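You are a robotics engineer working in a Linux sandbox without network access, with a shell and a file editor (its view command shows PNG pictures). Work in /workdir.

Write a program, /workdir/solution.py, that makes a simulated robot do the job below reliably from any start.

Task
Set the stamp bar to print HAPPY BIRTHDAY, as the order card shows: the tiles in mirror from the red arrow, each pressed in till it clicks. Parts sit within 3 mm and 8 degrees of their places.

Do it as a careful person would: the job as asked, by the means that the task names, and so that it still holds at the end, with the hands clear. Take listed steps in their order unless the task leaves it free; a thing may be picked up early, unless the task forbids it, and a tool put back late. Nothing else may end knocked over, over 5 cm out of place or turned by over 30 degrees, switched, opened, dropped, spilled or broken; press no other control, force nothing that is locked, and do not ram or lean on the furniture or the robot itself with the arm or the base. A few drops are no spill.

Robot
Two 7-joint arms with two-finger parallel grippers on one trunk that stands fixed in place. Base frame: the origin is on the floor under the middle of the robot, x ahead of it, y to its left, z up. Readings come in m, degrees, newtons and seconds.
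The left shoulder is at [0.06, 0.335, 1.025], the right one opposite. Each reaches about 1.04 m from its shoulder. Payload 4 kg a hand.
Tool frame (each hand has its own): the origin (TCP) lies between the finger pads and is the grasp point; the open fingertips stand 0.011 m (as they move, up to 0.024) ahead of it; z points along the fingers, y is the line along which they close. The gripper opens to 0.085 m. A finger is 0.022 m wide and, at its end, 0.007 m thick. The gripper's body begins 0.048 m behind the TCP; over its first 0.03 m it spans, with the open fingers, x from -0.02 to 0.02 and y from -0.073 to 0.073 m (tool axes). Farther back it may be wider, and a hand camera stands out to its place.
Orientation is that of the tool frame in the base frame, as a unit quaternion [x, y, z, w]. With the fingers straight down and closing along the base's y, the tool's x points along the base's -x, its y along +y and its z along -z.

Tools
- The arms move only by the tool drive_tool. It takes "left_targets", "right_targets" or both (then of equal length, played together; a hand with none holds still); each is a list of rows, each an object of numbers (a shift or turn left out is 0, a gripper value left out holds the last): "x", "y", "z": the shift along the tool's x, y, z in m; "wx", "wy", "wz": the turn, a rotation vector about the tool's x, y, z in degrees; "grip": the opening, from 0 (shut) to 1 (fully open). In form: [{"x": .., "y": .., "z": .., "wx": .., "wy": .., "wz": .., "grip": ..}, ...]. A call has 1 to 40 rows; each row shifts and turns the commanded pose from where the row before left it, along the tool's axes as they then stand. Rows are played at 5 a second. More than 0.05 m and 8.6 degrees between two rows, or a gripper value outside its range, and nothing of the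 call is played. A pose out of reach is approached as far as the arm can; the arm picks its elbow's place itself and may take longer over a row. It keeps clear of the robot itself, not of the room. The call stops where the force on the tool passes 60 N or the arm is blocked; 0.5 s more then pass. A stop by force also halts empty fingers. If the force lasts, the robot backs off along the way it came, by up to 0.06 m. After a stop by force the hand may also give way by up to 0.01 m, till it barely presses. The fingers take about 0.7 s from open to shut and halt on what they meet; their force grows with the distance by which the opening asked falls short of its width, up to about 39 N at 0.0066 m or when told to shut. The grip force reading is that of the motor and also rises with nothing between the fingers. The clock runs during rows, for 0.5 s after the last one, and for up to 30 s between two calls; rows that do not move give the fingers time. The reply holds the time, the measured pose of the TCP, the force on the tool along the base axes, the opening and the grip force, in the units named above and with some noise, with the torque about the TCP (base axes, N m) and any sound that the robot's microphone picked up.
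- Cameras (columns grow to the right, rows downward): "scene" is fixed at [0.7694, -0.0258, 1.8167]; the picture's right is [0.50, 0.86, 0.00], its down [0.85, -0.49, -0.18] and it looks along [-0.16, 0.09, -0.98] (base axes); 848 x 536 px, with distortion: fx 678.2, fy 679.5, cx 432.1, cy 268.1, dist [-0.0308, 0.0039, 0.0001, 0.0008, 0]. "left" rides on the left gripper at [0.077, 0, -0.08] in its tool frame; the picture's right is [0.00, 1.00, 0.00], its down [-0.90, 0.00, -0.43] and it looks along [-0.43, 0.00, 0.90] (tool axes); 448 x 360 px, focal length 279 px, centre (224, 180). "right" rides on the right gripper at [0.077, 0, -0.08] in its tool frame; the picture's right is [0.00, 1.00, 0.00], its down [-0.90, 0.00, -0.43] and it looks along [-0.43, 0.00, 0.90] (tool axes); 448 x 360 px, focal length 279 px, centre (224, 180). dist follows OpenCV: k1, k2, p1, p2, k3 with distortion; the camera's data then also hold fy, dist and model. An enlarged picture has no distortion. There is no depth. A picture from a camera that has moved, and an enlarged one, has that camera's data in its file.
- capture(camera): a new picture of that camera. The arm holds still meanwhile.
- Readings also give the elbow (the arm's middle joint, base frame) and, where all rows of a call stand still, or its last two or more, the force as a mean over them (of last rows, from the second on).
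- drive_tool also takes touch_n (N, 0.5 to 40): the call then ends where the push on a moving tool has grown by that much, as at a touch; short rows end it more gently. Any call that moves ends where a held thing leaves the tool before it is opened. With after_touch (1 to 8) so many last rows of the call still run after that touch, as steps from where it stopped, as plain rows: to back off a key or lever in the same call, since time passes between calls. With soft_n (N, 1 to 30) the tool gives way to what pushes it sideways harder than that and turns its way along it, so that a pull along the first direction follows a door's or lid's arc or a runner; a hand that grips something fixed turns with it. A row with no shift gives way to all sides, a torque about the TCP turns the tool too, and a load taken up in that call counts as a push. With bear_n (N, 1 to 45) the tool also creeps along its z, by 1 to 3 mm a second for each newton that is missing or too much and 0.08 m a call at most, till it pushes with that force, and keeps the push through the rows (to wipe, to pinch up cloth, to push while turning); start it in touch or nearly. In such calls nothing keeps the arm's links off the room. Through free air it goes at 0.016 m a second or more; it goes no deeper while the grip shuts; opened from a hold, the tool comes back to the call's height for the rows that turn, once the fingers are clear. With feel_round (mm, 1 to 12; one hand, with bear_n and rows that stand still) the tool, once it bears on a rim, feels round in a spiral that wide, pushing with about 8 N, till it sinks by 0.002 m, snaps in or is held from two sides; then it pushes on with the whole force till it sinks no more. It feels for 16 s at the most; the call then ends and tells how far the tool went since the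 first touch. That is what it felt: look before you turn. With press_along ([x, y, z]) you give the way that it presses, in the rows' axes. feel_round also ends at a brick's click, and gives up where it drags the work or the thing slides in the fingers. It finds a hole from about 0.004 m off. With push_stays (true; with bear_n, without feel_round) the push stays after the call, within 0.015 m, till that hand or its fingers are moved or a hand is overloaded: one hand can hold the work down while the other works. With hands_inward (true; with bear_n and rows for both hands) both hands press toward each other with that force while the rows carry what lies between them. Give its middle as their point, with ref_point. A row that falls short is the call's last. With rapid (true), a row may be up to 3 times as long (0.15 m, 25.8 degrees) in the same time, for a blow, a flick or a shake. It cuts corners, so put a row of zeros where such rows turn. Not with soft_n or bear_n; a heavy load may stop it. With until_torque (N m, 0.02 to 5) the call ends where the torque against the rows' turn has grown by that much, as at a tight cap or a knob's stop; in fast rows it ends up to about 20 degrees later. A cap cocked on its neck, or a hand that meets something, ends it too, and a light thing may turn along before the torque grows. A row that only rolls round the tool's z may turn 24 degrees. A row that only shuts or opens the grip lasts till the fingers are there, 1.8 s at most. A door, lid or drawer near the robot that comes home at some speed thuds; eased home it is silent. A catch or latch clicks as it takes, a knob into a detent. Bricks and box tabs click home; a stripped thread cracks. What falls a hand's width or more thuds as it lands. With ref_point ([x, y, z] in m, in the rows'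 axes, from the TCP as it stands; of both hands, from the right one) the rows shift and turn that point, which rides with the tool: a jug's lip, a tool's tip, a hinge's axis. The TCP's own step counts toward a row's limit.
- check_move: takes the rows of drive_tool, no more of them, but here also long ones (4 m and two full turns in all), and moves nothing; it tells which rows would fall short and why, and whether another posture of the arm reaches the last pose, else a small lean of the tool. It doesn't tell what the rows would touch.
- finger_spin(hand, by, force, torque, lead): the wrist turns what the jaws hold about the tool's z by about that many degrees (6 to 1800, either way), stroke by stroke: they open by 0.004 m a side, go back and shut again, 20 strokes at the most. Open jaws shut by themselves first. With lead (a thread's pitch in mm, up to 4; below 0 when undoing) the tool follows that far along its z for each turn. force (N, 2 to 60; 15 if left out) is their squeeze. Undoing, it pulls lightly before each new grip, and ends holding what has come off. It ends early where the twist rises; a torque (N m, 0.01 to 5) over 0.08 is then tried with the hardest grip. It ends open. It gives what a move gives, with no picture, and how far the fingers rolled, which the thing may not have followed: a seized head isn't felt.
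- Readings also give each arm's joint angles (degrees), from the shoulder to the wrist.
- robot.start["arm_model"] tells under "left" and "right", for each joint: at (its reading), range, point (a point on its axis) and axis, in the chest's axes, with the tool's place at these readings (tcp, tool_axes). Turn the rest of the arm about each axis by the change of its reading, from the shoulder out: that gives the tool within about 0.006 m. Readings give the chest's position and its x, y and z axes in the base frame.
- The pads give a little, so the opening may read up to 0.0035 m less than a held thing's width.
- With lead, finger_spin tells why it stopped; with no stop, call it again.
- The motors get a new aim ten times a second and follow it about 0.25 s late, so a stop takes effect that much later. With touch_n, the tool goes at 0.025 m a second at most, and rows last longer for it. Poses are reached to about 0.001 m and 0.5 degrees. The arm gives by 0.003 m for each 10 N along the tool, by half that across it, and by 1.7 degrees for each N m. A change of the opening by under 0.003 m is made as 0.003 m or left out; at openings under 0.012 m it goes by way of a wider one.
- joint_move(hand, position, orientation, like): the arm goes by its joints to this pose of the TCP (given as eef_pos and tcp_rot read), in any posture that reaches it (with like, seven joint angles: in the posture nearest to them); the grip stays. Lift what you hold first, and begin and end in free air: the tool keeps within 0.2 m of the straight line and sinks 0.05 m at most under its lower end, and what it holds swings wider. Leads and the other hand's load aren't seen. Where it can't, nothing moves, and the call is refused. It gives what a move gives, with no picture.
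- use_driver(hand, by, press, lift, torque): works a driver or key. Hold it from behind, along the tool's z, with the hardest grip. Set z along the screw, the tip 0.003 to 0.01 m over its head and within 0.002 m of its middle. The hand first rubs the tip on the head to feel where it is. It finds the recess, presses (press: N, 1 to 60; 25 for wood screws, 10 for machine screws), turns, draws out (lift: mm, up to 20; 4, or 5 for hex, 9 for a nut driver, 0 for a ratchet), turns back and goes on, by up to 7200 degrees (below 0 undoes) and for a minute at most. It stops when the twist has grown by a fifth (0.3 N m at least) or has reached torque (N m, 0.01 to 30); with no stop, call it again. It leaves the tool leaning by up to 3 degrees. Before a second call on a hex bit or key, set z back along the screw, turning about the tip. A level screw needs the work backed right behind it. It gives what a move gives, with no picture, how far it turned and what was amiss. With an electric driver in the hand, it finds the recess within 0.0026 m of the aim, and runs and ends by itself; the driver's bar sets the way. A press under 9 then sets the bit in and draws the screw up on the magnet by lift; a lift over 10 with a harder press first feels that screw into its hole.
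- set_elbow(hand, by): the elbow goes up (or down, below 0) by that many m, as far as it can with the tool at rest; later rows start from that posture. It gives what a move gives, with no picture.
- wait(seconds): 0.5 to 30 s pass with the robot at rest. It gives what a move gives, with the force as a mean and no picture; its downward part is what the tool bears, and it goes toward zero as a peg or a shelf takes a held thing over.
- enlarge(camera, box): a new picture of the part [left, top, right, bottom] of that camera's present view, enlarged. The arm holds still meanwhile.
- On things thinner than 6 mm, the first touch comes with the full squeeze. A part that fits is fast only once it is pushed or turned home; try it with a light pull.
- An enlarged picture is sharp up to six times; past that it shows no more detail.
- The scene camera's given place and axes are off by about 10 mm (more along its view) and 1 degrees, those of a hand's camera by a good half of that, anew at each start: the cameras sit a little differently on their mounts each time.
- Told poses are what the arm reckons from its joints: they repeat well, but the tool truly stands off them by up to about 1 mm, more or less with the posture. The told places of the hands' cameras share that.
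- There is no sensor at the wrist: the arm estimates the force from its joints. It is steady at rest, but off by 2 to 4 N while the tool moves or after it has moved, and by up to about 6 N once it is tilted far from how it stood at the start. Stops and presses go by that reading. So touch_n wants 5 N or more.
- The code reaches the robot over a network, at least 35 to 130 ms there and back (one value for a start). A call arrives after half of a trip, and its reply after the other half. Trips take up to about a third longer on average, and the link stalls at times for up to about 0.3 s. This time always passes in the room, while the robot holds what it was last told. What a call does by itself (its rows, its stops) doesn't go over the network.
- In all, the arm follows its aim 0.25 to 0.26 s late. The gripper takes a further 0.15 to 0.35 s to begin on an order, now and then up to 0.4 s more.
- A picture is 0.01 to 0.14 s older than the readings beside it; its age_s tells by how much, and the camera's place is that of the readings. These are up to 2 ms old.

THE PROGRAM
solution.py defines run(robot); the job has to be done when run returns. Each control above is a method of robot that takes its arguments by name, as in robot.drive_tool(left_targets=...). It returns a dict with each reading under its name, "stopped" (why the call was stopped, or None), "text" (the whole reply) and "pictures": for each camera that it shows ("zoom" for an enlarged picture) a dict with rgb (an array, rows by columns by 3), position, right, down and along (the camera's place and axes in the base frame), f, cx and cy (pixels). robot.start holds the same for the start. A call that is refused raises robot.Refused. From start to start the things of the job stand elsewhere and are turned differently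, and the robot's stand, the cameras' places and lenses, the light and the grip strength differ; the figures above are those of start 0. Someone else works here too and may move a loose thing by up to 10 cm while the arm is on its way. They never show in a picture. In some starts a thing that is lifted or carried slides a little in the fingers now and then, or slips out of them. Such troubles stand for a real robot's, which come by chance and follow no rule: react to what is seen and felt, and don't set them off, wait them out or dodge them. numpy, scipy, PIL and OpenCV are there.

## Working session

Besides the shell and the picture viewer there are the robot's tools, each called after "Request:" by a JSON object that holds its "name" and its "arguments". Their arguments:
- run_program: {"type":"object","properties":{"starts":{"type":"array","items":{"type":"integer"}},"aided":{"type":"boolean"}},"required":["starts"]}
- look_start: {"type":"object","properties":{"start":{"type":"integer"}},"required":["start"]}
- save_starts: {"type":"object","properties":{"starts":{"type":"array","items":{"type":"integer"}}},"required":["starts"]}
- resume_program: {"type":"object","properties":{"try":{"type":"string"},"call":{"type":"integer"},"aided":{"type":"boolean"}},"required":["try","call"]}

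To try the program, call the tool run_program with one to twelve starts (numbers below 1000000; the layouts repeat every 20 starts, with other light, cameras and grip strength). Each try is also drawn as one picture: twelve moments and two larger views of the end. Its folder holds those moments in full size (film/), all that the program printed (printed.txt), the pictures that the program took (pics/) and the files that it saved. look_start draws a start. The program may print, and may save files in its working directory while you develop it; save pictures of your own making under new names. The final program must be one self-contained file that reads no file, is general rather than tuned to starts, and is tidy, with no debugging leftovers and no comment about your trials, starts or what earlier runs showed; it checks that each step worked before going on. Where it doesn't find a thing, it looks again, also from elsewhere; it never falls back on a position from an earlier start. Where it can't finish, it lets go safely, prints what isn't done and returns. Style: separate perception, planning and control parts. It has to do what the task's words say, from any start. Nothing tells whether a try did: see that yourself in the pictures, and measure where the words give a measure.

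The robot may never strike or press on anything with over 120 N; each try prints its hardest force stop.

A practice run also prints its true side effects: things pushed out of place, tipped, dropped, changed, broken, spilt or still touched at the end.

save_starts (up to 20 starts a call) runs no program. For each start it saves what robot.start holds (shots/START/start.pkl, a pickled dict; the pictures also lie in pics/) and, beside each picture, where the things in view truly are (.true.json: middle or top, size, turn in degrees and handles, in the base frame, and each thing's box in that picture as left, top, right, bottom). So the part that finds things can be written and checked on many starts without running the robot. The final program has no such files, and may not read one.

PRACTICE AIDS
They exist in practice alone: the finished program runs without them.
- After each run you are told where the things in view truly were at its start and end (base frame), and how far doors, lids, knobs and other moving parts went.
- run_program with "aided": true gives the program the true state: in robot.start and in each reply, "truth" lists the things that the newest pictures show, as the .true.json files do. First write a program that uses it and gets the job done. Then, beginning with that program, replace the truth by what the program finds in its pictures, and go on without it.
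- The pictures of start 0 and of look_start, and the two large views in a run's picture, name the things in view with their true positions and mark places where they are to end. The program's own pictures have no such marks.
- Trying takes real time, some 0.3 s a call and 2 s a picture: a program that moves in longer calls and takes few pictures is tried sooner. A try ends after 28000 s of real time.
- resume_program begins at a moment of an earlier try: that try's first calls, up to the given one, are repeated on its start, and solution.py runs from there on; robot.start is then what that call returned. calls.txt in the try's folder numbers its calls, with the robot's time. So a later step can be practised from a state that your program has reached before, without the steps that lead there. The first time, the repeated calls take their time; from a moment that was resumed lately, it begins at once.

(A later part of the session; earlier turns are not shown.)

```bash
cd /workdir && cat src/00_head.py && cat src/21_grasps.py
```

```text
"""Set the stamp bar to print HAPPY BIRTHDAY.

The hand cameras survey the table and are calibrated on the bar's slots. Each
tile is then found, read, gripped by its ends, lined up over its slot by eye and
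pressed home. A tile that lies on its side, or that the hand cannot take straight
to its slot, is first set down on a free spot and taken again.

Poses are 4x4 matrices in the base frame; lengths are in m and angles in degrees.
"""
import contextlib
import copy
import functools
import itertools
from dataclasses import dataclass, field, replace

import cv2
import numpy as np
from scipy import ndimage
from scipy.linalg import block_diag
from scipy.optimize import least_squares
from scipy.spatial import ConvexHull, cKDTree
from scipy.spatial.transform import Rotation

# =============================================================================
# The parts
# =============================================================================

MM = 0.001
X, Y, Z = np.eye(3)
HEART = "*"
TEXT = "HAPPY" + HEART + "BIRTHDAY"
TABLE_Z = 0.76                                 # nominal; measured from the bar
WORK_AREA = np.array([[0.20, -0.66], [0.93, 0.66]])

# Tile frame: origin in the middle of the face under the letter, z out of that
# face, y toward the letter's top. Boxes are (low corner, high corner).
TILE_BODY = np.array([[-10.0, -13.5, -13.0], [10.0, 13.5, 0.0]]) * MM
TILE_FOOT = np.array([[-7.0, -9.0, -20.0], [7.0, 9.0, -13.0]]) * MM
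TILE_RELIEF = np.array([[-7.4, -10.4, 0.0], [7.4, 10.4, 2.0]]) * MM
TILE_MIDDLE = np.array([0.0, 0.0, -9.0]) * MM
EDGE_RADIUS = 0.7 * MM
STROKE_RADIUS = 1.1 * MM

# Letters as seen on a tile (in mirror): polylines x0, y0, x1, y1, ... in mm.
STEM = [6.25, -9.2, 6.25, 9.2]
GLYPHS = {
    "A": [[-6.25, -9.2, 0, 9.2, 6.25, -9.2], [-4.2, -3.4, 4.2, -3.4]],
    "B": [STEM + [0.3, 9.2, -3.3, 7.8, -4.7, 4.8, -3.3, 1.7, 0.3, 0.4],
          [6.25, 0.4, -0.3, 0.4, -4.3, -1, -5.9, -4.4, -4.3, -7.8, -0.3, -9.2, 6.25, -9.2]],
    "D": [STEM + [1.2, 9.2, -2.3, 8, -5, 4.6, -6, 0, -5, -4.6, -2.3, -8, 1.2, -9.2, 6.25, -9.2]],
    "E": [[-6.25, -9.2] + STEM + [-6.25, 9.2], [6.25, 0, -3.7, 0]],
    "H": [STEM, [-6.25, -9.2, -6.25, 9.2], [-6.25, 0, 6.25, 0]],
    "I": [[0, -9.2, 0, 9.2], [-3.4, 9.2, 3.4, 9.2], [-3.4, -9.2, 3.4, -9.2]],
    "L": [[-6.25, -9.2] + STEM],
    "M": [STEM + [0, -1.8, -6.25, 9.2, -6.25, -9.2]],
    "P": [STEM + [0, 9.2, -3.6, 8.2, -5.7, 5.7, -5.7, 2.6, -3.6, 0.1, 0, -0.9, 6.25, -0.9]],
    "R": [STEM + [0, 9.2, -3.4, 8.2, -5.5, 5.9, -5.5, 3.1, -3.4, 0.8, 0, -0.2, 6.25, -0.2],
          [0, -0.2, -6.25, -9.2]],
    "T": [[0, -9.2, 0, 9.2], [-6.25, 9.2, 6.25, 9.2]],
    "V": [[-6.25, 9.2, 0, -9.2, 6.25, 9.2]],
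    "Y": [[-6.25, 9.2, 0, 0, 6.25, 9.2], [0, 0, 0, -9.2]],
    HEART: [[0, -6.6, -6.1, 1, -6.1, 4.4, -3.4, 6.3, 0, 2.9, 3.4, 6.3, 6.1, 4.4, 6.1, 1, 0, -6.6]],
}
HALF_TURN_ALIKE = "HI"

# Bar frame: origin in the middle of its top, x toward the red arrow, z up. A tile
# that is set right has the same axes.
BAR_BOX = np.array([[-172.5, -23.0, -19.0], [172.5, 23.0, 0.0]]) * MM
SLOT_PITCH = 21.5 * MM
SLOT_X = SLOT_PITCH * ((len(TEXT) - 1) / 2.0 - np.arange(len(TEXT)))
SLOT_MOUTH = np.array([17.4, 21.4]) * MM
ARROW_SPOTS = np.array([[x, y, 0.0] for x in (160.0, 164.0) for y in (-2.0, 2.0)]) * MM
SEATED_Z = 13.0 * MM                           # tile origin over the bar's top, when home

# The hands
HANDS = ("left", "right")
SIDES = (1.0, -1.0)
FULL_OPENING = 0.085
FINGERTIP = 0.0235                             # ahead of the TCP, at a tile's width
LENS_PLACE = np.array([0.077, 0.0, -0.08])     # of a hand's camera, in the tool's frame
PICTURE = np.array([448.0, 360.0])
WHOLE = (0.0, 0.0, *PICTURE)


# =============================================================================
# Geometry
# =============================================================================

def unit(v):
    return v / np.maximum(np.linalg.norm(v, axis=-1, keepdims=True), 1e-12)


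def pose_of(position=(0.0, 0.0, 0.0), axes=np.eye(3)):
    pose = np.eye(4)
    pose[:3, :3] = axes
    pose[:3, 3] = position
    return pose


def rotation(vector):
    """Matrix of a rotation vector in radians."""
    return cv2.Rodrigues(np.asarray(vector, float))[0]


def rotation_vector(axes):
    return Rotation.from_matrix(axes).as_rotvec()


def about(axis, degrees):
    return rotation(np.radians(degrees) * axis)


def inverse(pose):
    return pose_of(-pose[:3, :3].T @ pose[:3, 3], pose[:3, :3].T)


def carry(pose, points):
    """Points given in the frame of a pose, in the frame that the pose is given in."""
    return points @ pose[:3, :3].T + pose[:3, 3]


def shifted(pose, shift):
    return pose_of(pose[:3, 3] + shift, pose[:3, :3])


def nudged(pose, step):
    """The pose after a shift (step[:3]) and a turn (step[3:], radians) along its own axes."""
    return pose @ pose_of(step[:3], rotation(step[3:]))


def angle_between(a, b):
    return np.degrees(np.arccos(np.clip(unit(a) @ unit(b), -1.0, 1.0)))


def gap_between(a, b):
    """Distance and angle from one pose to another."""
    cosine = (np.trace(a[:3, :3].T @ b[:3, :3]) - 1.0) / 2.0
    return np.linalg.norm(a[:3, 3] - b[:3, 3]), np.degrees(np.arccos(np.clip(cosine, -1.0, 1.0)))


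def fingers_down(yaw=0.0, pitch=0.0):
    """Tool axes. At yaw 0 the camera is on the robot's side; pitch turns it to look back."""
    return about(Z, yaw) @ np.diag([-1.0, 1.0, -1.0]) @ about(Y, pitch)


def corners(box):
    return np.array(list(itertools.product(*box.T)))


def grown(box, margin):
    return box + np.array([[-1.0], [1.0]]) * margin


def box_distance(box, points):
    """Signed distance of points to a box."""
    excess = np.maximum(box[0] - points, points - box[1])
    return np.linalg.norm(np.maximum(excess, 0.0), axis=-1) + np.minimum(excess.max(axis=-1), 0.0)


def hidden_by(box, points, eye):
    """Which of the points the box hides from the eye."""
    ray = eye - points
    ray = np.where(np.abs(ray) < 1e-9, 1e-9, ray)
    a, b = (box[0] - points) / ray, (box[1] - points) / ray
    enter, leave = np.minimum(a, b).max(axis=1), np.maximum(a, b).min(axis=1)
    return (enter < leave) & (leave > 0.0) & (enter < 1.0)


# =============================================================================
# Planning: how to take a tile and where to put it
# =============================================================================

READY = 0.038                                  # the hand waits this far short of a tile
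LIFT = 0.012                                   # a tile is first lifted straight up by this
HOVER = 0.040                                  # and is looked at this far over its place
FINGER_PLAY = 0.009                            # opening beyond a tile's width
PAD_OUTLINE = np.array([[side * x, 0.0, z] for side in (-1, 1)
                        for x, z in [(8.5, 23.5), (10.3, 22.8)] + [(11.0, z) for z in range(21, -6, -2)]]) * MM


@dataclass(eq=False)
class Grasp:
    tool: np.ndarray            # the tool's pose in the tile's frame
    width: float
    cost: float = 0.0
    square: bool = True         # whether the pads lie flat on two of the tile's faces

    @property
    def opening(self):
        return self.width + FINGER_PLAY

    @property
    def bodies(self):
        """The hand's parts with the tile held."""
        return bodies_of_hand(self.width, inverse(self.tool))


@functools.cache
def all_grasps():
    """Grips across the tile's length and width, from all round, at several depths and offsets."""
    grasps = []
    for closing, pitch, depth, offset in itertools.product(
            (Y, -Y, X, -X), range(-180, 180, 10), (2.5, 0.5, -1.5), (0.0, -2.5, 2.5, -4.5, 4.5)):
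        along = about(closing, pitch) @ -Z
        tip = TILE_BODY.mean(axis=0) + (depth * along + offset * np.cross(closing, Z)) * MM
        tool = pose_of(tip - FINGERTIP * along, np.column_stack([np.cross(closing, along), closing, along]))
        cost = 0.09 * (2.5 - depth) ** 2 + 0.04 * offset ** 2
        grasps.append(Grasp(tool, 2.0 * np.abs(closing) @ TILE_BODY[1], cost))
    return grasps


def rough_grasps(tile):
    """Grips from any side, however the tile is turned: good enough to bring it out of a tight place."""
    grasps = []
    for yaw, pitch in itertools.product(range(0, 360, 12), range(-60, 61, 6)):
        axes = tile.pose[:3, :3].T @ fingers_down(yaw, pitch)
        tool = pose_of(TILE_BODY.mean(axis=0) - (FINGERTIP - 2.0 * MM) * axes[:, 2], axes)
        skew = np.degrees(np.arccos(min(np.abs(axes[:, 1]).max(), 1.0)))
        grasps.append(Grasp(tool, np.ptp(corners(TILE_BODY) @ axes[:, 1]), skew / 15.0, square=False))
    return grasps


def seating_cost(tools, slot, filled, leeway=0.0):
    """Cost of holding a tile so (tool poses in the seat's frame) to set it; infinite if the pads are in the way.

    A pad that reaches past the tile's side comes down on the tile next to it.
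    """
    pads = np.einsum("nij,pj->npi", tools[:, :3, :3], PAD_OUTLINE) + tools[:, None, :3, 3]
    ways = [way for way in (1, -1) if slot - way in filled]
    low_x = np.where(pads[..., 2] < MM, pads[..., 0], 0.0)
    reach = np.max([0.0 * low_x] + [way * low_x for way in ways], axis=(0, 2))
    overhang = np.maximum(reach - (11.2 if len(ways) == 2 else 10.3) * MM, 0.0)
    depth = -pads[..., 2].min(axis=1)
    costs = (tilt_of(tools) / 16.0) ** 2 + 6.0 * overhang / MM + (len(ways) == 2) * np.maximum(depth / MM - 5.0, 0.0)
    fits = (np.abs(tools[:, 1, 1]) > 0.9) & (tilt_of(tools) < 36.0) & (overhang <= leeway)
    return np.where(fits & (depth < -TILE_BODY[0, 2] - 2 * MM + 2 * leeway), costs, np.inf)


def approach(tool):
    """The poses that the hand passes in taking a tile, or in putting it down."""
    lifted = shifted(tool, LIFT * Z)
    return np.array([tool, backed(tool, READY / 2), backed(tool, READY), lifted, backed(lifted, READY - LIFT)])


def hovering(tool, over_bar):
    """Where a held tile is looked at before it goes down. Over the bar, the hand stands aside to show the slot."""
    return shifted(tool, HOVER * Z - (0.028 * unit(tool[:3, 0] * [1.0, 1.0, 0.0]) if over_bar else 0.0))


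def wriggle(tool):
    """Poses that work a tile's foot through the slot's bevelled mouth, which catches on a straight push."""
    heights = [6.5, 5.5, 4.5, 3.5] + [2.5] * 9
    circling = [1.3 * about(Z, 60.0 * k)[:, 0] + height * Z for k, height in enumerate(heights)]
    return [shifted(tool, step * MM) for step in [8.0 * Z, *circling, 2.5 * Z]]


def crowding(side, tools, opening, obstacles, for_fingers=None):
    """A cost that grows as the hand comes near other things; infinite if it would strike them."""
    bodies = bodies_of_hand(opening)
    fingers = (for_fingers or obstacles).room(side, tools, bodies[:4]).min()
    rest = obstacles.room(side, tools, bodies[4:]).min()
    if fingers < -1.0 * MM or rest < 0.0:
        return np.inf
    return 4.0 * np.exp(-fingers / (2.5 * MM)) + 6.0 * (1.0 - rest / FAR) ** 3


def blindness(tool, point, obstacles):
    """A cost for a tool pose from which something may hide the point from the hand's camera."""
    eye = carry(tool, LENS_PLACE)
    sight = point + unit(eye - point) * np.linspace(0.05, np.linalg.norm(eye - point), 12)[:, None]
    return 5.0 * (obstacles.tree.query(sight)[0].min() < 0.014)


def effort(side, tools):
    return strain(side, tools) + (tilt_of(tools) / 32.0) ** 2


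@dataclass(eq=False)
class Goal:
    """A place for a tile: a slot, or a free spot on the table."""
    pose: np.ndarray            # in the bar's frame for a slot, else in the base frame
    slot: int = None
    cost: float = 0.0

    def place(self, table):
        return self.pose if self.slot is None else table.bar @ self.pose


@dataclass
class Plan:
    side: float
    grasp: Grasp
    goal: Goal
    cost: float


def slot_goals(slot):
    turns = (0.0, 180.0) if TEXT[slot] in HALF_TURN_ALIKE else (0.0,)
    return [Goal(seat_in_bar(slot) @ pose_of(axes=about(Z, turn)), slot) for turn in turns]


def free_spots(table, tile, count=14):
    """(place, cost) of bare spots that lie among the bar and the tiles' places, and so are on the table."""
    known, heights = table.known_points(without=tile), table.cloud[:, 2] - table.z
    hull = ConvexHull([*table.ground, *carry(table.bar, corners(BAR_BOX))[:, :2]]).equations
    spots = np.array(list(itertools.product(*(np.arange(low, high, 0.012) for low, high in WORK_AREA.T))))
    outside = (spots @ hull[:, :2].T + hull[:, 2]).max(axis=1)
    spots, outside = spots[outside < 0.01], outside[outside < 0.01]

    def distance_to(points):
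        return cKDTree(points[:, :2]).query(spots)[0]

    solid = distance_to(np.vstack([known, table.cloud[heights > 0.02], *table.bad_spots]))
    high = distance_to(table.cloud[heights > 0.05])
    around = cKDTree(table.cloud[:, :2]).query_ball_point(spots, 0.024)
    costs = (np.clip((0.055 - solid) / 0.015, 0.0, None) ** 2 + np.clip((0.15 - high) / 0.035, 0.0, None) ** 2
             + [np.clip(heights[some] / 0.008 - 0.4, 0.0, 1.0).sum() / 12.0 + min(len(some) / 15.0, 2.0) for some in around]
             + 5.0 * np.linalg.norm(spots - table.bar[:2, 3], axis=1)
             + 30.0 * np.clip(spots[:, 0] - table.bar[0, 3] - 0.1, 0.0, None) + 200.0 * np.clip(outside + 0.005, 0.0, None))
    costs[(solid < 0.033) | (high < 0.06)] = np.inf
    chosen = []
    for k in np.argsort(costs):
        if len(chosen) < count and costs[k] < 12.0 and all(np.linalg.norm(spots[k] - s) > 0.04 for s, _ in chosen):
            chosen.append((spots[k], costs[k]))
    return chosen


def resting_goals(table, tile, stances):
    """Ways to set a tile down on the table in one of the stances, which are (axes, cost)."""
    def resting(spot, axes):
        pose = pose_of([*spot, 0.0], axes)
        return shifted(pose, (table.z - lowest_point(pose)) * Z)

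    return [Goal(resting(spot, about(Z, yaw) @ axes), None, cost + extra)
            for spot, cost in free_spots(table, tile) for axes, extra in stances for yaw in range(0, 360, 30)]


class Planner:
    """Chooses hand, grasp and goal for one tile.

    barred lists (side, tool pose) where a hand has failed; stops, where the tile has been set down before.
    """

    def __init__(self, table, tile, slot, barred=(), stops=()):
        self.table, self.tile, self.slot, self.barred, self.stops = table, tile, slot, barred, stops
        self.obstacles = Obstacles(table, without=tile)
        self.beside_bar = Obstacles(table, without=tile, with_bar=False)

    def hand_costs(self, side, tools):
        """effort, plus a dear price near poses at which that hand has already failed."""
        costs = effort(side, tools)
        for other_side, pose in self.barred:
            near = np.linalg.norm(tools[..., :3, 3] - pose[:3, 3], axis=-1) < 0.02
            alike = np.einsum("...ij,ij", tools[..., :3, :3], pose[:3, :3]) > 1.0 + 2.0 * np.cos(np.radians(15.0))
            costs = costs + 12.0 * (near & alike) * (side == other_side)
        return costs

    def placing_costs(self, side, grasps, goals, leeway=0.0):
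        """Costs, by grasp and goal, of all but the crowding at the goal."""
        tools = np.array([grasp.tool for grasp in grasps])
        costs = self.hand_costs(side, np.array([goal.place(self.table) for goal in goals]) @ tools[:, None])
        for k, goal in enumerate(goals):
            costs[:, k] += goal.cost
            if goal.slot is None:
                costs[:, k] += sum(3.0 + 5.0 * (np.linalg.norm(goal.pose[:3, 3] - stop) < 0.03) for stop in self.stops)
            else:
                in_seat = inverse(seat_in_bar(goal.slot)) @ goal.pose @ tools
                costs[:, k] += seating_cost(in_seat, goal.slot, self.table.filled, leeway)
        return costs

    def crowding_at(self, side, grasp, goal):
        tool = goal.place(self.table) @ grasp.tool
        tools = [tool, backed(tool, READY), hovering(tool, goal.slot is not None)]
        if not np.isfinite(strain(side, np.array(tools))).all():
            return np.inf
        return crowding(side, tools, grasp.opening, self.obstacles, None if goal.slot is None else self.beside_bar)

    def cheapest(self, side, grasps, goals, costs, taking, best):
        """The cheapest plan, or best if there is none cheaper; taking gives a grasp's further cost."""
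        looked = 0
        for flat in np.argsort(costs, axis=None):
            i, k = np.unravel_index(flat, costs.shape)
            if costs[i, k] >= (best.cost - 0.1 if best else 100.0) or looked > 150:
                break
            cost = costs[i, k] + taking(side, grasps[i])
            if cost < (best.cost if best else np.inf):
                looked += 1
                cost += self.crowding_at(side, grasps[i], goals[k])
                if cost < (best.cost if best else np.inf):
                    best = Plan(side, grasps[i], goals[k], cost)
        return best

    def onward_costs(self, poses):
        """What it takes to bring the tile to its slot in one go, from each of these poses on a free spot."""
        grasps, goals, onward = all_grasps(), slot_goals(self.slot), np.full(len(poses), 60.0)
        for side in SIDES:
            costs = self.placing_costs(side, grasps, goals) + [[grasp.cost] for grasp in grasps]
            for i, k in zip(*np.unravel_index(np.argsort(costs, axis=None)[:60], costs.shape)):
                total = costs[i, k] + effort(side, poses @ grasps[i].tool)
                if (total < onward).any():
                    onward = np.minimum(onward, total + self.crowding_at(side, grasps[i], goals[k]))
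        return onward

    def stances(self):
        """(axes, cost) of the ways to lie that the tile may be turned to."""
        return [(np.eye(3), 8.0)] + [(about(Y, turn), 14.0) for turn in (-90.0, 90.0) if self.tile.tilt > 100.0]

    def refuges(self):
        """Ways to set the tile down as it lies; the better a hand can turn it from there, the cheaper."""
        goals = resting_goals(self.table, self.tile, [(self.tile.pose[:3, :3], 40.0)])
        tools = np.array([grasp.tool for grasp in all_grasps() if grasp.cost == 0.0])
        turned = np.array([pose_of(axes=axes) for axes, _ in self.stances()])[:, None] @ tools
        tools = tools[((tilt_of(turned) < 61.0) & (turned[..., 2, 0] > -0.01)).any(axis=0)]
        for goal in goals:
            goal.cost += min(20.0, *(effort(side, goal.pose @ tools).min() for side in SIDES))
        return goals

    def parking_goals(self):
        """Ways to set the tile down so that it is a step nearer to its slot."""
        goals = resting_goals(self.table, self.tile, self.stances())
        upright = [goal for goal in goals if goal.pose[2, 2] > 0.9]
        if self.slot is not None and upright:
            for goal, cost in zip(upright, self.onward_costs(np.array([goal.pose for goal in upright]))):
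                goal.cost += cost
        return goals

    def options(self, square=True):
        """Ever longer ways to the slot, each as (least cost, grasps, function that lists the goals)."""
        if square and self.slot is not None:
            yield 0.0, all_grasps(), lambda: slot_goals(self.slot)
        if square:
            yield 9.0, all_grasps(), self.parking_goals
        yield 40.0, rough_grasps(self.tile), self.refuges

    def plan(self, hands):
        """The best plan for the tile as it lies, or None. hands: (present tool pose, cost of using it) by side."""
        @functools.cache
        def taking(side, grasp):
            tools = approach(self.tile.pose @ grasp.tool)
            if not np.isfinite(strain(side, tools)).all():
                return np.inf
            return (crowding(side, tools, grasp.opening, self.obstacles)
                    + blindness(tools[2], self.tile.middle, self.obstacles))

        best = None
        for least, grasps, listing in self.options():
            if best and best.cost < least:
                break
            goals, tools = listing(), self.tile.pose @ np.array([grasp.tool for grasp in grasps])
            for side, (present, extra) in hands.items():
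                costs = self.hand_costs(side, tools) + [grasp.cost + extra for grasp in grasps]
                costs += np.abs(posture(side, tools)[3] - posture(side, present)[3]) / 300.0
                usable = np.nonzero(np.isfinite(costs))[0]
                if len(usable) and goals:
                    some = [grasps[i] for i in usable]
                    costs = costs[usable, None] + self.placing_costs(side, some, goals)
                    best = self.cheapest(side, some, goals, costs, taking, best)
        return best

    def plan_held(self, side, grasp):
        """The best goal for the tile as it is held, or None."""
        best = None
        for least, _, listing in self.options(grasp.square):
            if not (best and best.cost < least) and (goals := listing()):
                costs = self.placing_costs(side, [grasp], goals, 2.0 * MM)
                best = self.cheapest(side, [grasp], goals, costs, lambda *_: 0.0, best)
        return best
```

```bash
cd /workdir && cat src/30_control.py && cat src/14_table.py
```

```text
# =============================================================================
# Control: the hands
# =============================================================================

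SURVEY_Z = 1.10
SQUARE_POSTURE = [0.0, 0.0, 0.0, 90.0, 0.0, 90.0, 0.0]         # joint angles: upper arm upright, forearm level
SETTLING_ROWS = 2                              # still rows after a move, so that the next picture is true


class Trouble(Exception):
    """A step did not go as planned; place is where things should be looked at again."""

    def __init__(self, message, place=None):
        super().__init__(message)
        self.place = place


def rows_along(start, path):
    """drive_tool's rows for a list of tool poses."""
    rows = []
    for a, b in zip([start, *path], path):
        step = inverse(a) @ b
        values = [*step[:3, 3], *np.degrees(rotation_vector(step[:3, :3]))]
        rows.append(dict(zip(("x", "y", "z", "wx", "wy", "wz"), map(float, values))))
    return rows


class Hand:
    """One arm with its gripper and camera."""

    def __init__(self, robot, name):
        self.robot, self.name, self.side = robot, name, SIDES[HANDS.index(name)]
        self.camera = Camera()
        self.offset = np.zeros(3)              # from the pose as read to the pose as the last picture had it
        self.clicks = self.pops = 0            # heard so far: a tile going home, and one coming loose again
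        self.tangled = False                   # whether a way was barred only by the arm's present posture
        self.note(robot.start)
        first = View(robot.start["pictures"][name], self.camera)
        self.lens, self.focal = inverse(self.pose) @ first.told, first.f

    def note(self, reply):
        def reading(key):
            return reply[f"{self.name}_{key}"]

        self.pose = pose_of(reading("eef_pos") + self.offset, Rotation.from_quat(reading("tcp_rot")).as_matrix())
        self.opening = reading("grip_width")
        self.roll = self.side * reading("joint angles")[6]
        self.clicks += any(word in str(reply.get("heard")) for word in ("snap", "click"))
        self.pops += "pop" in str(reply.get("heard"))

    def drive(self, rows, **options):
        reply = self.robot.drive_tool(**{f"{self.name}_targets": rows}, **options)
        self.note(reply)
        if reply["stopped"] and "touch_n" not in options:
            self.note(self.robot.wait(seconds=0.5))        # fingers that have lost a tile shut meanwhile
        return reply["stopped"]

    def follow(self, path, opening=None, **options):
        """Goes through the poses, which are a row apart; tells why it was stopped, if it was."""
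        while True:
            path = leg(self.pose, path[0]) + path[1:]
            rows = rows_along(self.pose, path[:40])
            if opening is not None:
                rows[0]["grip"] = float(opening / FULL_OPENING)
            stopped = self.drive(rows, **options)
            if stopped or len(path) <= 40:
                return stopped
            path = path[40:]

    def go(self, path, opening=None):
        """Like follow, where nothing should be in the way."""
        stopped = self.follow(path + path[-1:] * SETTLING_ROWS, opening)
        distance, angle = gap_between(self.pose, path[-1])
        if stopped or distance > 0.015 or angle > 5.0:
            raise Trouble(f"the {self.name} hand did not arrive ({stopped or 'out of reach'})")

    def move(self, *goals, opening=None):
        """Goes straight from goal to goal."""
        self.go([pose for a, b in zip([self.pose, *goals], goals) for pose in leg(a, b)], opening)

    def feel_toward(self, goal, force):
        """Goes slowly toward the goal; tells whether it touched something."""
        return bool(self.follow(leg(self.pose, goal), touch_n=force))

    def press(self):
        """Pushes straight down, ever harder, until something clicks; tells whether it did."""
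        heard = self.clicks
        for depth in (0.020, 0.030, 0.044):    # the arm gives, so depth makes force
            low, eased = shifted(self.pose, -depth * Z), shifted(self.pose, -1.5 * MM * Z)
            if self.follow([low, low, low, eased], touch_n=40.0) or self.clicks > heard:
                break
        return self.clicks > heard

    def can_follow(self, path):
        stride = -(-len(path) // 40)
        rows = rows_along(self.pose, path[::-stride][::-1])
        verdict = self.robot.check_move(**{f"{self.name}_targets": rows})["text"]
        self.tangled |= "fall short" in verdict and "another posture of the arm reaches" in verdict
        return "fall short" not in verdict

    def untangle(self):
        """Turns the shoulder back from the end of its range. At the square pose that leaves the hand in place."""
        orientation = Rotation.from_matrix(self.pose[:3, :3]).as_quat().tolist()
        with contextlib.suppress(self.robot.Refused):
            self.note(self.robot.set_elbow(hand=self.name, by=0.2))
            self.note(self.robot.joint_move(hand=self.name, position=self.pose[:3, 3].tolist(),
                                            orientation=orientation, like=SQUARE_POSTURE))

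    def grip(self, opening):
        self.drive([{"grip": float(opening / FULL_OPENING)}])

    def let_go(self, opening):
        self.grip(opening)
        self.follow(leg(self.pose, backed(self.pose, READY)) + [backed(self.pose, READY)] * SETTLING_ROWS)

    def picture(self, box=WHOLE):
        reply = self.robot.enlarge(camera=self.name, box=[float(edge) for edge in box])
        return View(reply["pictures"]["zoom"], self.camera)

    def place_lens(self):
        """Measures the camera's told place on the hand again. After half a turn the readings' bias cancels."""
        self.lens[:3, 3] = (self.lens + inverse(self.pose) @ self.picture().told)[:3, 3] / 2.0

    def view(self, box=WHOLE):
        """A picture that knows what the fingers hide. It also steadies the hand's pose."""
        view = self.picture(box)
        seen_at = view.told @ inverse(self.lens)
        self.offset = np.clip(self.offset + seen_at[:3, 3] - self.pose[:3, 3], -1.5 * MM, 1.5 * MM)
        self.pose = seen_at
        fingers = bodies_of_hand(self.opening)[:4]
        view.blockers = [(self.pose, grown(box, rounding + 1.3 * MM)) for _, box, rounding, _ in fingers]
        return view

    def aimed_at(self, point, axes, distance):
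        """The tool pose with these axes from which the camera sees the point well above the fingers."""
        sight = axes @ self.lens[:3, :3] @ unit(np.array([0.0, -0.2, 1.0]))
        return pose_of(point - distance * sight - axes @ self.lens[:3, 3], axes)

    def zoom_on(self, point, span):
        """An enlarged view that is about span high at the point."""
        local = carry(inverse(self.pose @ self.lens @ self.camera.mount), point)
        depth = max(local[2], 0.02)
        half = PICTURE / 2.0 * np.clip(span * self.focal / depth / PICTURE[1], 1.0 / 6.0, 1.0)
        middle = np.clip(PICTURE / 2.0 + self.focal * local[:2] / depth, half, PICTURE - half)
        return self.view([*(middle - half), *(middle + half)])


def rest_pose(side):
    return pose_of([0.33, 0.48 * side, SURVEY_Z], fingers_down(180.0))


def square_pose(side):
    return pose_of(SHOULDER * [1.0, side, 1.0] + [FOREARM, 0.0, UPPER_ARM - WRIST_TO_TCP], fingers_down(180.0))


class Arms:
    """Gets the hands about: both at once high over the table, else one at a time with the other at rest."""

    def __init__(self, robot, table):
        self.robot, self.table = robot, table
        self.hands = [Hand(robot, name) for name in HANDS]
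        self.busy = None
        self.wary = 0                          # grows when a way turns out not to be clear

    def move_both(self, goals, unwind=False):
        """Takes both hands straight to their goals, open; unwind brings the wrists to the middle of their range."""
        legs = []
        for hand, goal in zip(self.hands, goals):
            options = [leg(hand.pose, goal, turns) for turns in ((0, -1, 1) if unwind else (0,))]
            legs.append(min(options, key=lambda path: abs(
                np.unwrap([hand.roll, *posture(hand.side, np.array(path))[3]], period=360.0)[-1])))
        count = max(map(len, legs)) + SETTLING_ROWS
        left, right = (rows_along(hand.pose, path + path[-1:] * (count - len(path)))
                       for hand, path in zip(self.hands, legs))
        left[0]["grip"] = right[0]["grip"] = 1.0
        for k in range(0, count, 40):
            reply = self.robot.drive_tool(left_targets=left[k:k + 40], right_targets=right[k:k + 40])
            for hand in self.hands:
                hand.note(reply)
            if reply["stopped"]:
                raise Trouble(f"the hands were stopped ({reply['stopped']})")

    def rest_both(self, unwind=False):
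        self.move_both([rest_pose(side) for side in SIDES], unwind)

    def use(self, side):
        """That hand, with the other one out of its way."""
        if self.busy is not None and self.busy.side != side:
            self.rest()
        self.busy = self.hands[SIDES.index(side)]
        return self.busy

    def rest(self):
        if self.busy is not None:
            self.travel(self.busy, rest_pose(self.busy.side))
            self.busy = None

    def travel(self, hand, goal, opening=None, held=None, then=(), obstacles=None):
        """Takes the hand to the goal by a clear way. then: poses that it must be able to go on to."""
        obstacles = obstacles or Obstacles(self.table)
        bodies = held.bodies if held else bodies_of_hand(max(hand.opening, opening or 0.0))

        def way_to(goal, then=()):
            ways = routes(hand.side, hand.pose, hand.roll, goal, obstacles, bodies, self.wary)
            return next((way for way in itertools.islice(ways, 8) if hand.can_follow(way + list(then))), None)

        hand.tangled = False
        path = way_to(goal, then)
        if path is None and hand.tangled and (way := way_to(square_pose(hand.side))):
            hand.go(way)
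            hand.untangle()
            path = way_to(goal, then)
        if path is None:
            raise Trouble(f"the {hand.name} hand finds no way")
        try:
            hand.go(path, opening)
        except Trouble:
            self.wary += held is None or hand.opening > held.width / 2.0
            raise

    def step_aside(self, hand, point):
        """Moves the hand a little, so that its camera sees the point from elsewhere."""
        obstacles, bodies = Obstacles(self.table), bodies_of_hand(hand.opening)
        tools = np.array([shifted(hand.pose, 0.08 * about(Z, way) @ X) for way in range(0, 360, 45)])
        sights = np.array([carry(inverse(tool @ hand.lens), point) for tool in tools])
        costs = (strain(hand.side, tools) + 10.0 * ((sights[:, :2] / sights[:, 2:] + [0.0, 0.2]) ** 2).sum(axis=1)
                 + [blindness(tool, point, obstacles) for tool in tools])
        costs[obstacles.room(hand.side, tools, bodies) < TRAVEL_ROOM] = np.inf
        if not np.isfinite(costs.min()):
            raise Trouble(f"the {hand.name} hand has no second place to look from")
        self.travel(hand, tools[costs.argmin()], obstacles=obstacles)

    def look_at(self, hand, points, yaws, distance, held=None, slant=0.0):
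        """Brings the camera to bear on the easiest of the points, at one of the yaws; if it can, at such a slant."""
        obstacles, bodies = Obstacles(self.table), held.bodies if held else bodies_of_hand(hand.opening)
        leans = [np.eye(3)] + [about(about(Z, way) @ X, lean) for way in range(0, 360, 45) for lean in (15, 30)]
        tools = np.array([hand.aimed_at(point, lean @ fingers_down(yaw), distance)
                          for point in points for yaw in yaws for lean in leans])
        slants = tilt_of(tools @ hand.lens)
        costs = effort(hand.side, tools) + (slants / 40.0) ** 2 + np.clip(slant - slants, 0.0, None) / 3.0
        costs += np.abs(posture(hand.side, tools)[3] - hand.roll) / 300.0
        for k in np.argsort(costs)[:40]:
            if np.isfinite(costs[k]) and obstacles.room(hand.side, tools[k], bodies)[0] > TRAVEL_ROOM:
                return self.travel(hand, tools[k], held=held, obstacles=obstacles)
        raise Trouble(f"the {hand.name} hand has no place to look from")


def with_tall_things_filled_in(cloud, table_z):
    """Tall things show only in part from above, so each is taken for a full column."""
    heights = cloud[:, 2] - table_z
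    low, tall, middling = cloud[heights <= 0.14], cloud[heights > 0.14], cloud[heights > 0.045, :2]
    tall = tall[cKDTree(tall[:, :2]).query_ball_point(tall[:, :2], 0.05, return_length=True) >= 20]
    if not len(tall):
        return low
    around = 0.012 * np.array([about(Z, turn)[:2, 0] for turn in range(0, 360, 60)])
    base = [middling[cKDTree(tall[:, :2]).query(middling)[0] < 0.04], (tall[:, None, :2] + around).reshape(-1, 2)]
    base = thinned(np.vstack(base), 0.012)
    levels = np.linspace(table_z + 0.02, max(np.percentile(tall[:, 2], 98) + 0.01, table_z + 0.28), 18)
    return np.vstack([low, *(np.column_stack([base, np.full(len(base), z)]) for z in levels)])


TILE_POINTS = np.vstack([box_edge_samples(box, 3.0 * MM)[:, 0] for box in (TILE_BODY, TILE_FOOT, TILE_RELIEF)])
BAR_POINTS = np.array(list(itertools.product(np.linspace(*BAR_BOX[:, 0], 87), np.linspace(*BAR_BOX[:, 1], 7), [0.0])))


@dataclass
class Table:
    """What is known of the table and of the things on it."""
    z: float = TABLE_Z
    bar: np.ndarray = None
    filled: set = field(default_factory=set)
    tiles: list = field(default_factory=list)          # the loose ones
    cloud: np.ndarray = None                           # edge points of everything else
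    phantoms: list = field(default_factory=list)       # sightings that a closer look did not bear out
    ground: list = field(default_factory=list)         # places where a tile has lain
    bad_spots: list = field(default_factory=list)      # places that would not take a tile

    def seat(self, slot):
        return self.bar @ seat_in_bar(slot)

    def set_tiles(self):
        return [Tile(self.seat(slot), TEXT[slot], checked=True) for slot in self.filled]

    def note_tile(self, tile):
        """Enters a sighting in place of the earlier ones of that tile, unless it only shows less of the same."""
        known = self.tile_at(tile.middle)
        if known and known.letter and not tile.letter and np.linalg.norm(known.middle - tile.middle) < 0.007:
            return
        if all(np.linalg.norm(tile.middle - other.middle) > 0.012 for other in self.set_tiles()):
            self.tiles = [t for t in self.tiles if np.linalg.norm(t.middle - tile.middle) > 0.015] + [tile]
            if tile.sure:
                self.cloud = self.cloud[~tile.touches(self.cloud)]
                self.ground.append(tile.middle[:2])

    def is_news(self, tile):
        """Whether a sighting adds to what is known, and is not one that has twice proved false."""
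        if known := self.tile_at(tile.middle):
            return tile.quality > known.quality and not (known.checked and known.letter)
        alike = [np.linalg.norm(tile.middle - t.middle) < 0.008 and tile.letter == t.letter for t in self.phantoms]
        return sum(alike) < 2 and all(np.linalg.norm(tile.middle - t.middle) > 0.012 for t in self.set_tiles())

    def sits_in(self, tile, slot):
        """Whether the tile stands in its slot and only wants pressing."""
        distance, angle = gap_between(tile.pose, self.seat(slot))
        if TEXT[slot] in HALF_TURN_ALIKE:
            angle = min(angle, 180.0 - angle)
        return tile.letter == TEXT[slot] and distance < 3.7 * MM and angle < 8.0 and tile.tilt < 8.0

    def doubtful_tiles(self):
        """Loose tiles that may turn out to bear another letter than is known of them, the likeliest first."""
        known = [tile.letter for tile in self.tiles + self.set_tiles()]
        blank = [tile for tile in self.tiles if tile.letter is None]
        misread = [tile for tile in self.tiles if tile.letter and not tile.checked and (
            tile.quality < 1.0 or known.count(tile.letter) > max(TEXT.count(tile.letter), 1))]
        return sorted(blank, key=lambda tile: -tile.quality) + sorted(misread, key=lambda tile: tile.quality)

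    def tile_at(self, point):
        near = [t for t in self.tiles if np.linalg.norm(t.middle - point) < 0.016]
        return min(near, key=lambda t: np.linalg.norm(t.middle - point), default=None)

    def forget(self, tile):
        self.tiles = [t for t in self.tiles if t is not tile]

    def shows_flat(self, point):
        """Whether the survey found only flat things, such as the card's print, round the point."""
        heights = self.cloud[np.linalg.norm(self.cloud[:, :2] - point[:2], axis=1) < 0.01, 2] - self.z
        heights = heights[heights < 0.06]
        return len(heights) >= 5 and np.percentile(heights, 80) < 0.013

    def known_points(self, without=None, with_bar=True):
        """Points on the tiles and the bar."""
        tiles = [t for t in self.tiles if t.sure and t is not without] + (self.set_tiles() if with_bar else [])
        bar = carry(self.bar, BAR_POINTS if with_bar else BAR_POINTS[:0])
        return np.vstack([bar, *(carry(t.pose, TILE_POINTS) for t in tiles)])

    def unexplained(self, spots):
        """The spots that no tile with a known letter accounts for."""
        known = np.reshape([t.middle for t in self.tiles + self.set_tiles() if t.letter], (-1, 3))
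        return spots[~(np.linalg.norm(spots[:, None] - known, axis=2) < 0.021).any(axis=1)]
```

```bash
cd /workdir && cat src/41_setter.py
```

```text
# =============================================================================
# The job: setting the tiles
# =============================================================================

OVER_SLOT = 0.024                              # from here a tile's foot clears the tiles already set
THROUGH_MOUTH = 4.2 * MM                       # a tile that is lower than this over its seat has entered the slot
PROUD = 1.2 * MM                               # one that is higher than this has not clicked
AIMS = np.array([0.0, -1.2, 1.2, 0.0, -2.4, 2.4]) * MM      # along the bar, for one try after another
TRIES_PER_SLOT, ROUNDS = 7, 4


def name_of(slot):
    return f"slot {slot + 1} ({TEXT[slot]})"


class Setter:
    """Takes each tile to its slot and presses it home."""

    def __init__(self, robot):
        self.table = Table()
        self.arms = Arms(robot, self.table)
        self.scout = Scout(self.arms, self.table)
        self.tile = self.held = None           # the tile in the busy hand, and how it is held
        self.barred = []                       # (side, tool pose) where a hand has failed
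        self.stops = {}                        # by slot, where its tile has been set down on the way
        self.lost_at = []                      # places where a tile went missing and has not turned up
        self.pops_seen_to = 0

    # ---- the whole line

    def set_line(self):
        self.scout.survey()
        for round_ in range(ROUNDS):
            for slot in range(len(TEXT)):
                self.fill(slot, looks=18 if round_ == 0 else 36)
            self.attempt("reading the line over", self.check_line)
            self.table.phantoms.clear()
            if not self.missing():
                return

    def missing(self):
        return [slot for slot in range(len(TEXT)) if slot not in self.table.filled]

    def fill(self, slot, looks):
        """Works on one slot until it is filled or there is nothing more to try; looks limits a search."""
        for _ in range(TRIES_PER_SLOT):
            if slot in self.table.filled or self.attempt(name_of(slot), self.advance, slot, looks) is False:
                return

    def attempt(self, name, step, *arguments):
        """The result of a step; if it fails, None, once things are in order again."""
        try:
            return step(*arguments)
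        except Exception as trouble:
            print(f"{name}: {trouble}")
            if step != self.recover:
                self.attempt("putting things in order", self.recover, getattr(trouble, "place", None))
        return None

    def check_line(self):
        """Reads the set line over. A tile that stands proud is pressed again; all are, if one was heard to come loose."""
        pops = sum(hand.pops for hand in self.arms.hands)
        loosened, self.pops_seen_to = pops > self.pops_seen_to, pops
        for slot, height in sorted(self.scout.proofread().items()):
            if loosened or height is None or height > PROUD:
                tile = Tile(self.table.seat(slot), TEXT[slot], 1.2)
                self.table.filled.discard(slot)
                self.table.note_tile(tile)
                if height is not None:
                    self.attempt(f"pressing {name_of(slot)} again", self.press_home, tile, slot)

    def advance(self, slot, looks):
        """Brings a tile for the slot one step on; False if there is none to go for."""
        table, letter = self.table, TEXT[slot]
        if self.held is not None:
            raise Trouble("a tile is still in hand")

        def candidates():
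            return [tile for tile in table.tiles if tile.letter == letter] or table.doubtful_tiles()

        if not candidates() and not self.scout.search(candidates, self.lost_at[::-1], looks + 4 * len(self.lost_at)):
            return False
        tiles = candidates()
        plans = ((plan, tile) for tile in tiles if (plan := self.plan(tile, slot)))
        plan, tile = min(plans if tiles[0].letter == letter else itertools.islice(plans, 1), default=(None, None),
                         key=lambda entry: entry[0].cost - 100.0 * table.sits_in(entry[1], slot))
        if plan is None:
            return False
        with self.barring(plan.side, tile.pose @ plan.grasp.tool):
            tile = self.scout.examine(self.arms.use(plan.side), tile, plan.grasp)
        if table.sits_in(tile, slot):
            self.press_home(tile, slot)
        elif tile.letter in (letter, None) and (plan := self.plan(tile, slot, stay=1.5)):
            with self.barring(plan.side, tile.pose @ plan.grasp.tool):
                self.pick_up(self.arms.use(plan.side), tile, plan.grasp)
            self.deliver(self.arms.busy, plan.goal, slot if tile.letter else None)
        return True

    def plan(self, tile, slot, stay=0.4):
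        """stay is what it is worth to go on with the hand that is busy."""
        planner = self.planner(tile, slot if tile.letter == TEXT[slot] else None)
        return planner.plan({hand.side: (hand.pose, stay * (hand is not self.arms.busy)) for hand in self.arms.hands})

    def planner(self, tile, slot):
        return Planner(self.table, tile, slot, self.barred, self.stops.get(slot, [])[-4:])

    @contextlib.contextmanager
    def barring(self, side, tool):
        """If the step fails, later plans keep away from that pose."""
        try:
            yield
        except Trouble:
            self.barred.append((side, tool))
            raise

    # ---- taking a tile

    def pick_up(self, hand, tile, grasp):
        tool = tile.pose @ grasp.tool
        distance, angle = gap_between(hand.pose, backed(tool, READY))
        if distance > 0.02 or angle > 15.0:
            self.arms.travel(hand, backed(tool, READY), grasp.opening, then=[tool])
            view = hand.zoom_on(tile.middle, 0.085)
            seen = settle_tile([view], tile.pose, tile.letter, slack=(0.5 * MM,) * 3 + (0.01,) * 3)
            if seen is None or np.linalg.norm(seen.middle - tile.middle) > 4 * MM:
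                self.table.forget(tile)
                raise Trouble("the tile is not where it was", tile.middle)
            tile.pose, tool = seen.pose, shifted(tool, seen.middle - tile.middle)
        hand.move(backed(tool, 0.6 * READY), opening=grasp.opening)
        touched = hand.feel_toward(tool, 10.0)
        self.table.forget(tile)
        arrived = gap_between(hand.pose, tool)[0] < (3 * MM if touched else 5 * MM)
        if arrived:
            hand.grip(0.0)
        least = grasp.width - 2.5 * MM if grasp.square else TILE_BODY[1, 0]
        if not arrived or not least < hand.opening < grasp.width + 2.5 * MM:
            what = f"shut to {hand.opening / MM:.1f} mm" if arrived else "met something on their way down"
            hand.let_go(max(grasp.opening, hand.opening + 4 * MM * arrived))
            raise Trouble(f"the fingers {what}", tile.middle)
        tool = inverse(tile.pose) @ hand.pose
        self.tile, self.held = tile, replace(grasp, tool=centred(tool) if grasp.square else tool)
        hand.follow(list(approach(hand.pose)[3:]))
        self.check_hold(hand)

    def check_hold(self, hand):
        if hand.opening < TILE_BODY[1, 0]:
            raise Trouble("the tile has left the fingers")

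    def look_in_hand(self, hand):
        """Corrects how the tile is held by a look at it; tells whether it has slid much."""
        self.check_hold(hand)
        if not self.held.square:
            return False
        view = hand.zoom_on(carry(hand.pose @ inverse(self.held.tool), TILE_MIDDLE), 0.06)
        seen = grasp_seen(view, hand.pose, self.held.tool, self.tile.letter)
        if seen is None:
            return False
        distance, angle = gap_between(inverse(seen), inverse(self.held.tool))
        self.held = replace(self.held, tool=seen)
        return distance > 1.5 * MM or angle > 5.0

    def look_at_slot(self, hand, slot, confirm):
        view = hand.zoom_on(carry(self.table.seat(slot), -SEATED_Z * Z) + 0.02 * hand.pose[:3, 0], 0.13)
        view.hide_tile(hand.pose @ inverse(self.held.tool))
        return self.scout.follow_bar(view, confirm)

    # ---- putting it in its place

    def deliver(self, hand, goal, slot):
        """Takes the held tile to the goal, or to the best one that is left if that will not do."""
        just_found = False
        for tries in range(8):
            if goal is None:
                plan = self.planner(self.tile, slot).plan_held(hand.side, self.held)
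                if plan is None:
                    break
                goal = plan.goal
            if self.hover_over(hand, goal):
                if goal.slot is None:
                    if self.put_down(hand, goal):
                        self.stops.setdefault(slot, []).append(goal.pose[:3, 3])
                        return
                elif not self.look_at_slot(hand, goal.slot, confirm=not just_found):
                    self.scout.find_bar_again(hand, self.held)
                    just_found = True
                elif self.seat(hand, goal, by_sight=tries < 3):
                    return
                else:
                    just_found = False
            goal = None
        raise Trouble("there is no place for the tile in hand")

    def hover_over(self, hand, goal):
        """Carries the tile to just over the goal; tells whether it got there, held as before."""
        tool = goal.place(self.table) @ self.held.tool
        try:
            self.arms.travel(hand, hovering(tool, goal.slot is not None), held=self.held, then=[tool])
        except Trouble:
            self.check_hold(hand)
            self.barred.append((hand.side, tool))
            return False
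        return not self.look_in_hand(hand)

    def seat(self, hand, goal, by_sight):
        """Works the tile into its slot, presses it and lets go.

        Returns False if the tile has slid in the fingers first or, going by sight, if the slot is not seen below it.
        """
        table, slot, heard = self.table, goal.slot, hand.clicks
        for aim in AIMS:
            hand.move(shifted(goal.place(table) @ self.held.tool, OVER_SLOT * Z))
            if self.look_in_hand(hand) or (not self.look_at_slot(hand, slot, confirm=False) and by_sight):
                return False
            tool = shifted(goal.place(table) @ self.held.tool, aim * table.bar[:3, 0])
            hand.follow(wriggle(tool), touch_n=13.0)
            self.check_hold(hand)
            if hand.clicks == heard and hand.pose[2, 3] - tool[2, 3] < THROUGH_MOUTH:
                hand.press()
            if hand.clicks > heard or hand.pose[2, 3] - tool[2, 3] < 3.0 * MM:
                break
            hand.follow([shifted(hand.pose, 0.016 * Z)])
        else:
            self.barred.append((hand.side, tool))
            raise Trouble("the tile does not go into its slot")
        tile = self.release(hand)
        if hand.clicks > heard:
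            table.filled.add(slot)
            self.scout.follow_bar(hand.zoom_on(tile.middle + 0.015 * hand.pose[:3, 0], 0.10))
        else:
            table.note_tile(tile)
        return True

    def put_down(self, hand, goal):
        """Lets go of the tile once it is felt to stand on the table; tells whether it did."""
        tool = goal.pose @ self.held.tool
        hand.move(shifted(tool, 0.01 * Z))
        touched = hand.feel_toward(shifted(tool, -8 * MM * Z), 6.0)
        self.check_hold(hand)
        if not touched or hand.pose[2, 3] - tool[2, 3] > 6 * MM:
            self.table.bad_spots.append(goal.pose[:3, 3])
            hand.follow([shifted(hand.pose, HOVER * Z)])
            return False
        self.table.note_tile(self.release(hand))
        return True

    def release(self, hand):
        """Lets go of the held tile and backs off; returns the tile as it was left."""
        tile = Tile(hand.pose @ inverse(self.held.tool), self.tile.letter, self.tile.quality, checked=True)
        opening, self.tile, self.held = self.held.opening, None, None
        hand.let_go(opening)
        return tile

    def press_home(self, tile, slot):
        """Presses a tile that stands in its slot with the shut fingers."""
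        table, obstacles = self.table, Obstacles(self.table, without=tile, with_bar=False)

        def cost(hand, tool):
            return (effort(hand.side, tool) + gap_between(tool, hand.pose)[1] / 300.0 + 3.0 * (hand is not self.arms.busy)
                    + crowding(hand.side, [tool], 0.0, obstacles))

        tools = [table.seat(slot) @ pose_of((FINGERTIP + 4 * MM) * Z, fingers_down(yaw)) for yaw in range(0, 360, 90)]
        hand, tool = min(itertools.product(self.arms.hands, tools), key=lambda choice: cost(*choice))
        self.arms.use(hand.side)
        self.arms.travel(hand, backed(tool, 0.015), opening=0.0, then=[tool])
        hand.feel_toward(backed(tool, -5 * MM), 6.0)
        clicked = hand.press()
        hand.move(backed(tool, 0.02), opening=0.0)
        hand.grip(0.04)
        height = height_in_slot(hand.zoom_on(tile.middle, 0.085), table.seat(slot), TEXT[slot])
        if not clicked and (height is None or height > 1.5 * PROUD):
            raise Trouble("the tile does not click")
        table.forget(tile)
        table.filled.add(slot)

    # ---- when something has gone wrong

    def recover(self, place):
        """Leaves the hand empty and finds out how things lie now."""
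        hand = self.arms.busy
        if self.held is not None:
            place = self.empty_hand(hand)
        if place is not None:
            count = len(self.table.tiles)
            if not self.scout.search(lambda: len(self.table.tiles) > count, [place], 2):
                self.lost_at.append(place)

    def empty_hand(self, hand):
        """Sets the held tile down; returns where to look for it if it may not be where it was meant to go."""
        if hand.opening > TILE_BODY[1, 0]:
            try:
                return self.deliver(hand, None, None)
            except Trouble as trouble:
                print(f"setting the tile aside: {trouble}")
        if hand.opening > TILE_BODY[1, 0]:
            hand.feel_toward(shifted(hand.pose, (self.table.z + 0.02 - hand.pose[2, 3]) * Z), 6.0)
        return self.release(hand).middle

    def stand_clear(self):
        if self.held is not None:
            self.empty_hand(self.arms.busy)
        self.arms.rest()


def run(robot):
    setter = Setter(robot)
    for step in (setter.set_line, setter.stand_clear):
        try:
            step()
        except Exception as trouble:
            print(f"Gave up: {trouble}")
    missing = ", ".join(map(name_of, setter.missing()))
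    print(f"Not done: {missing}" if missing else "The bar is set: every tile has been pressed home.")
```

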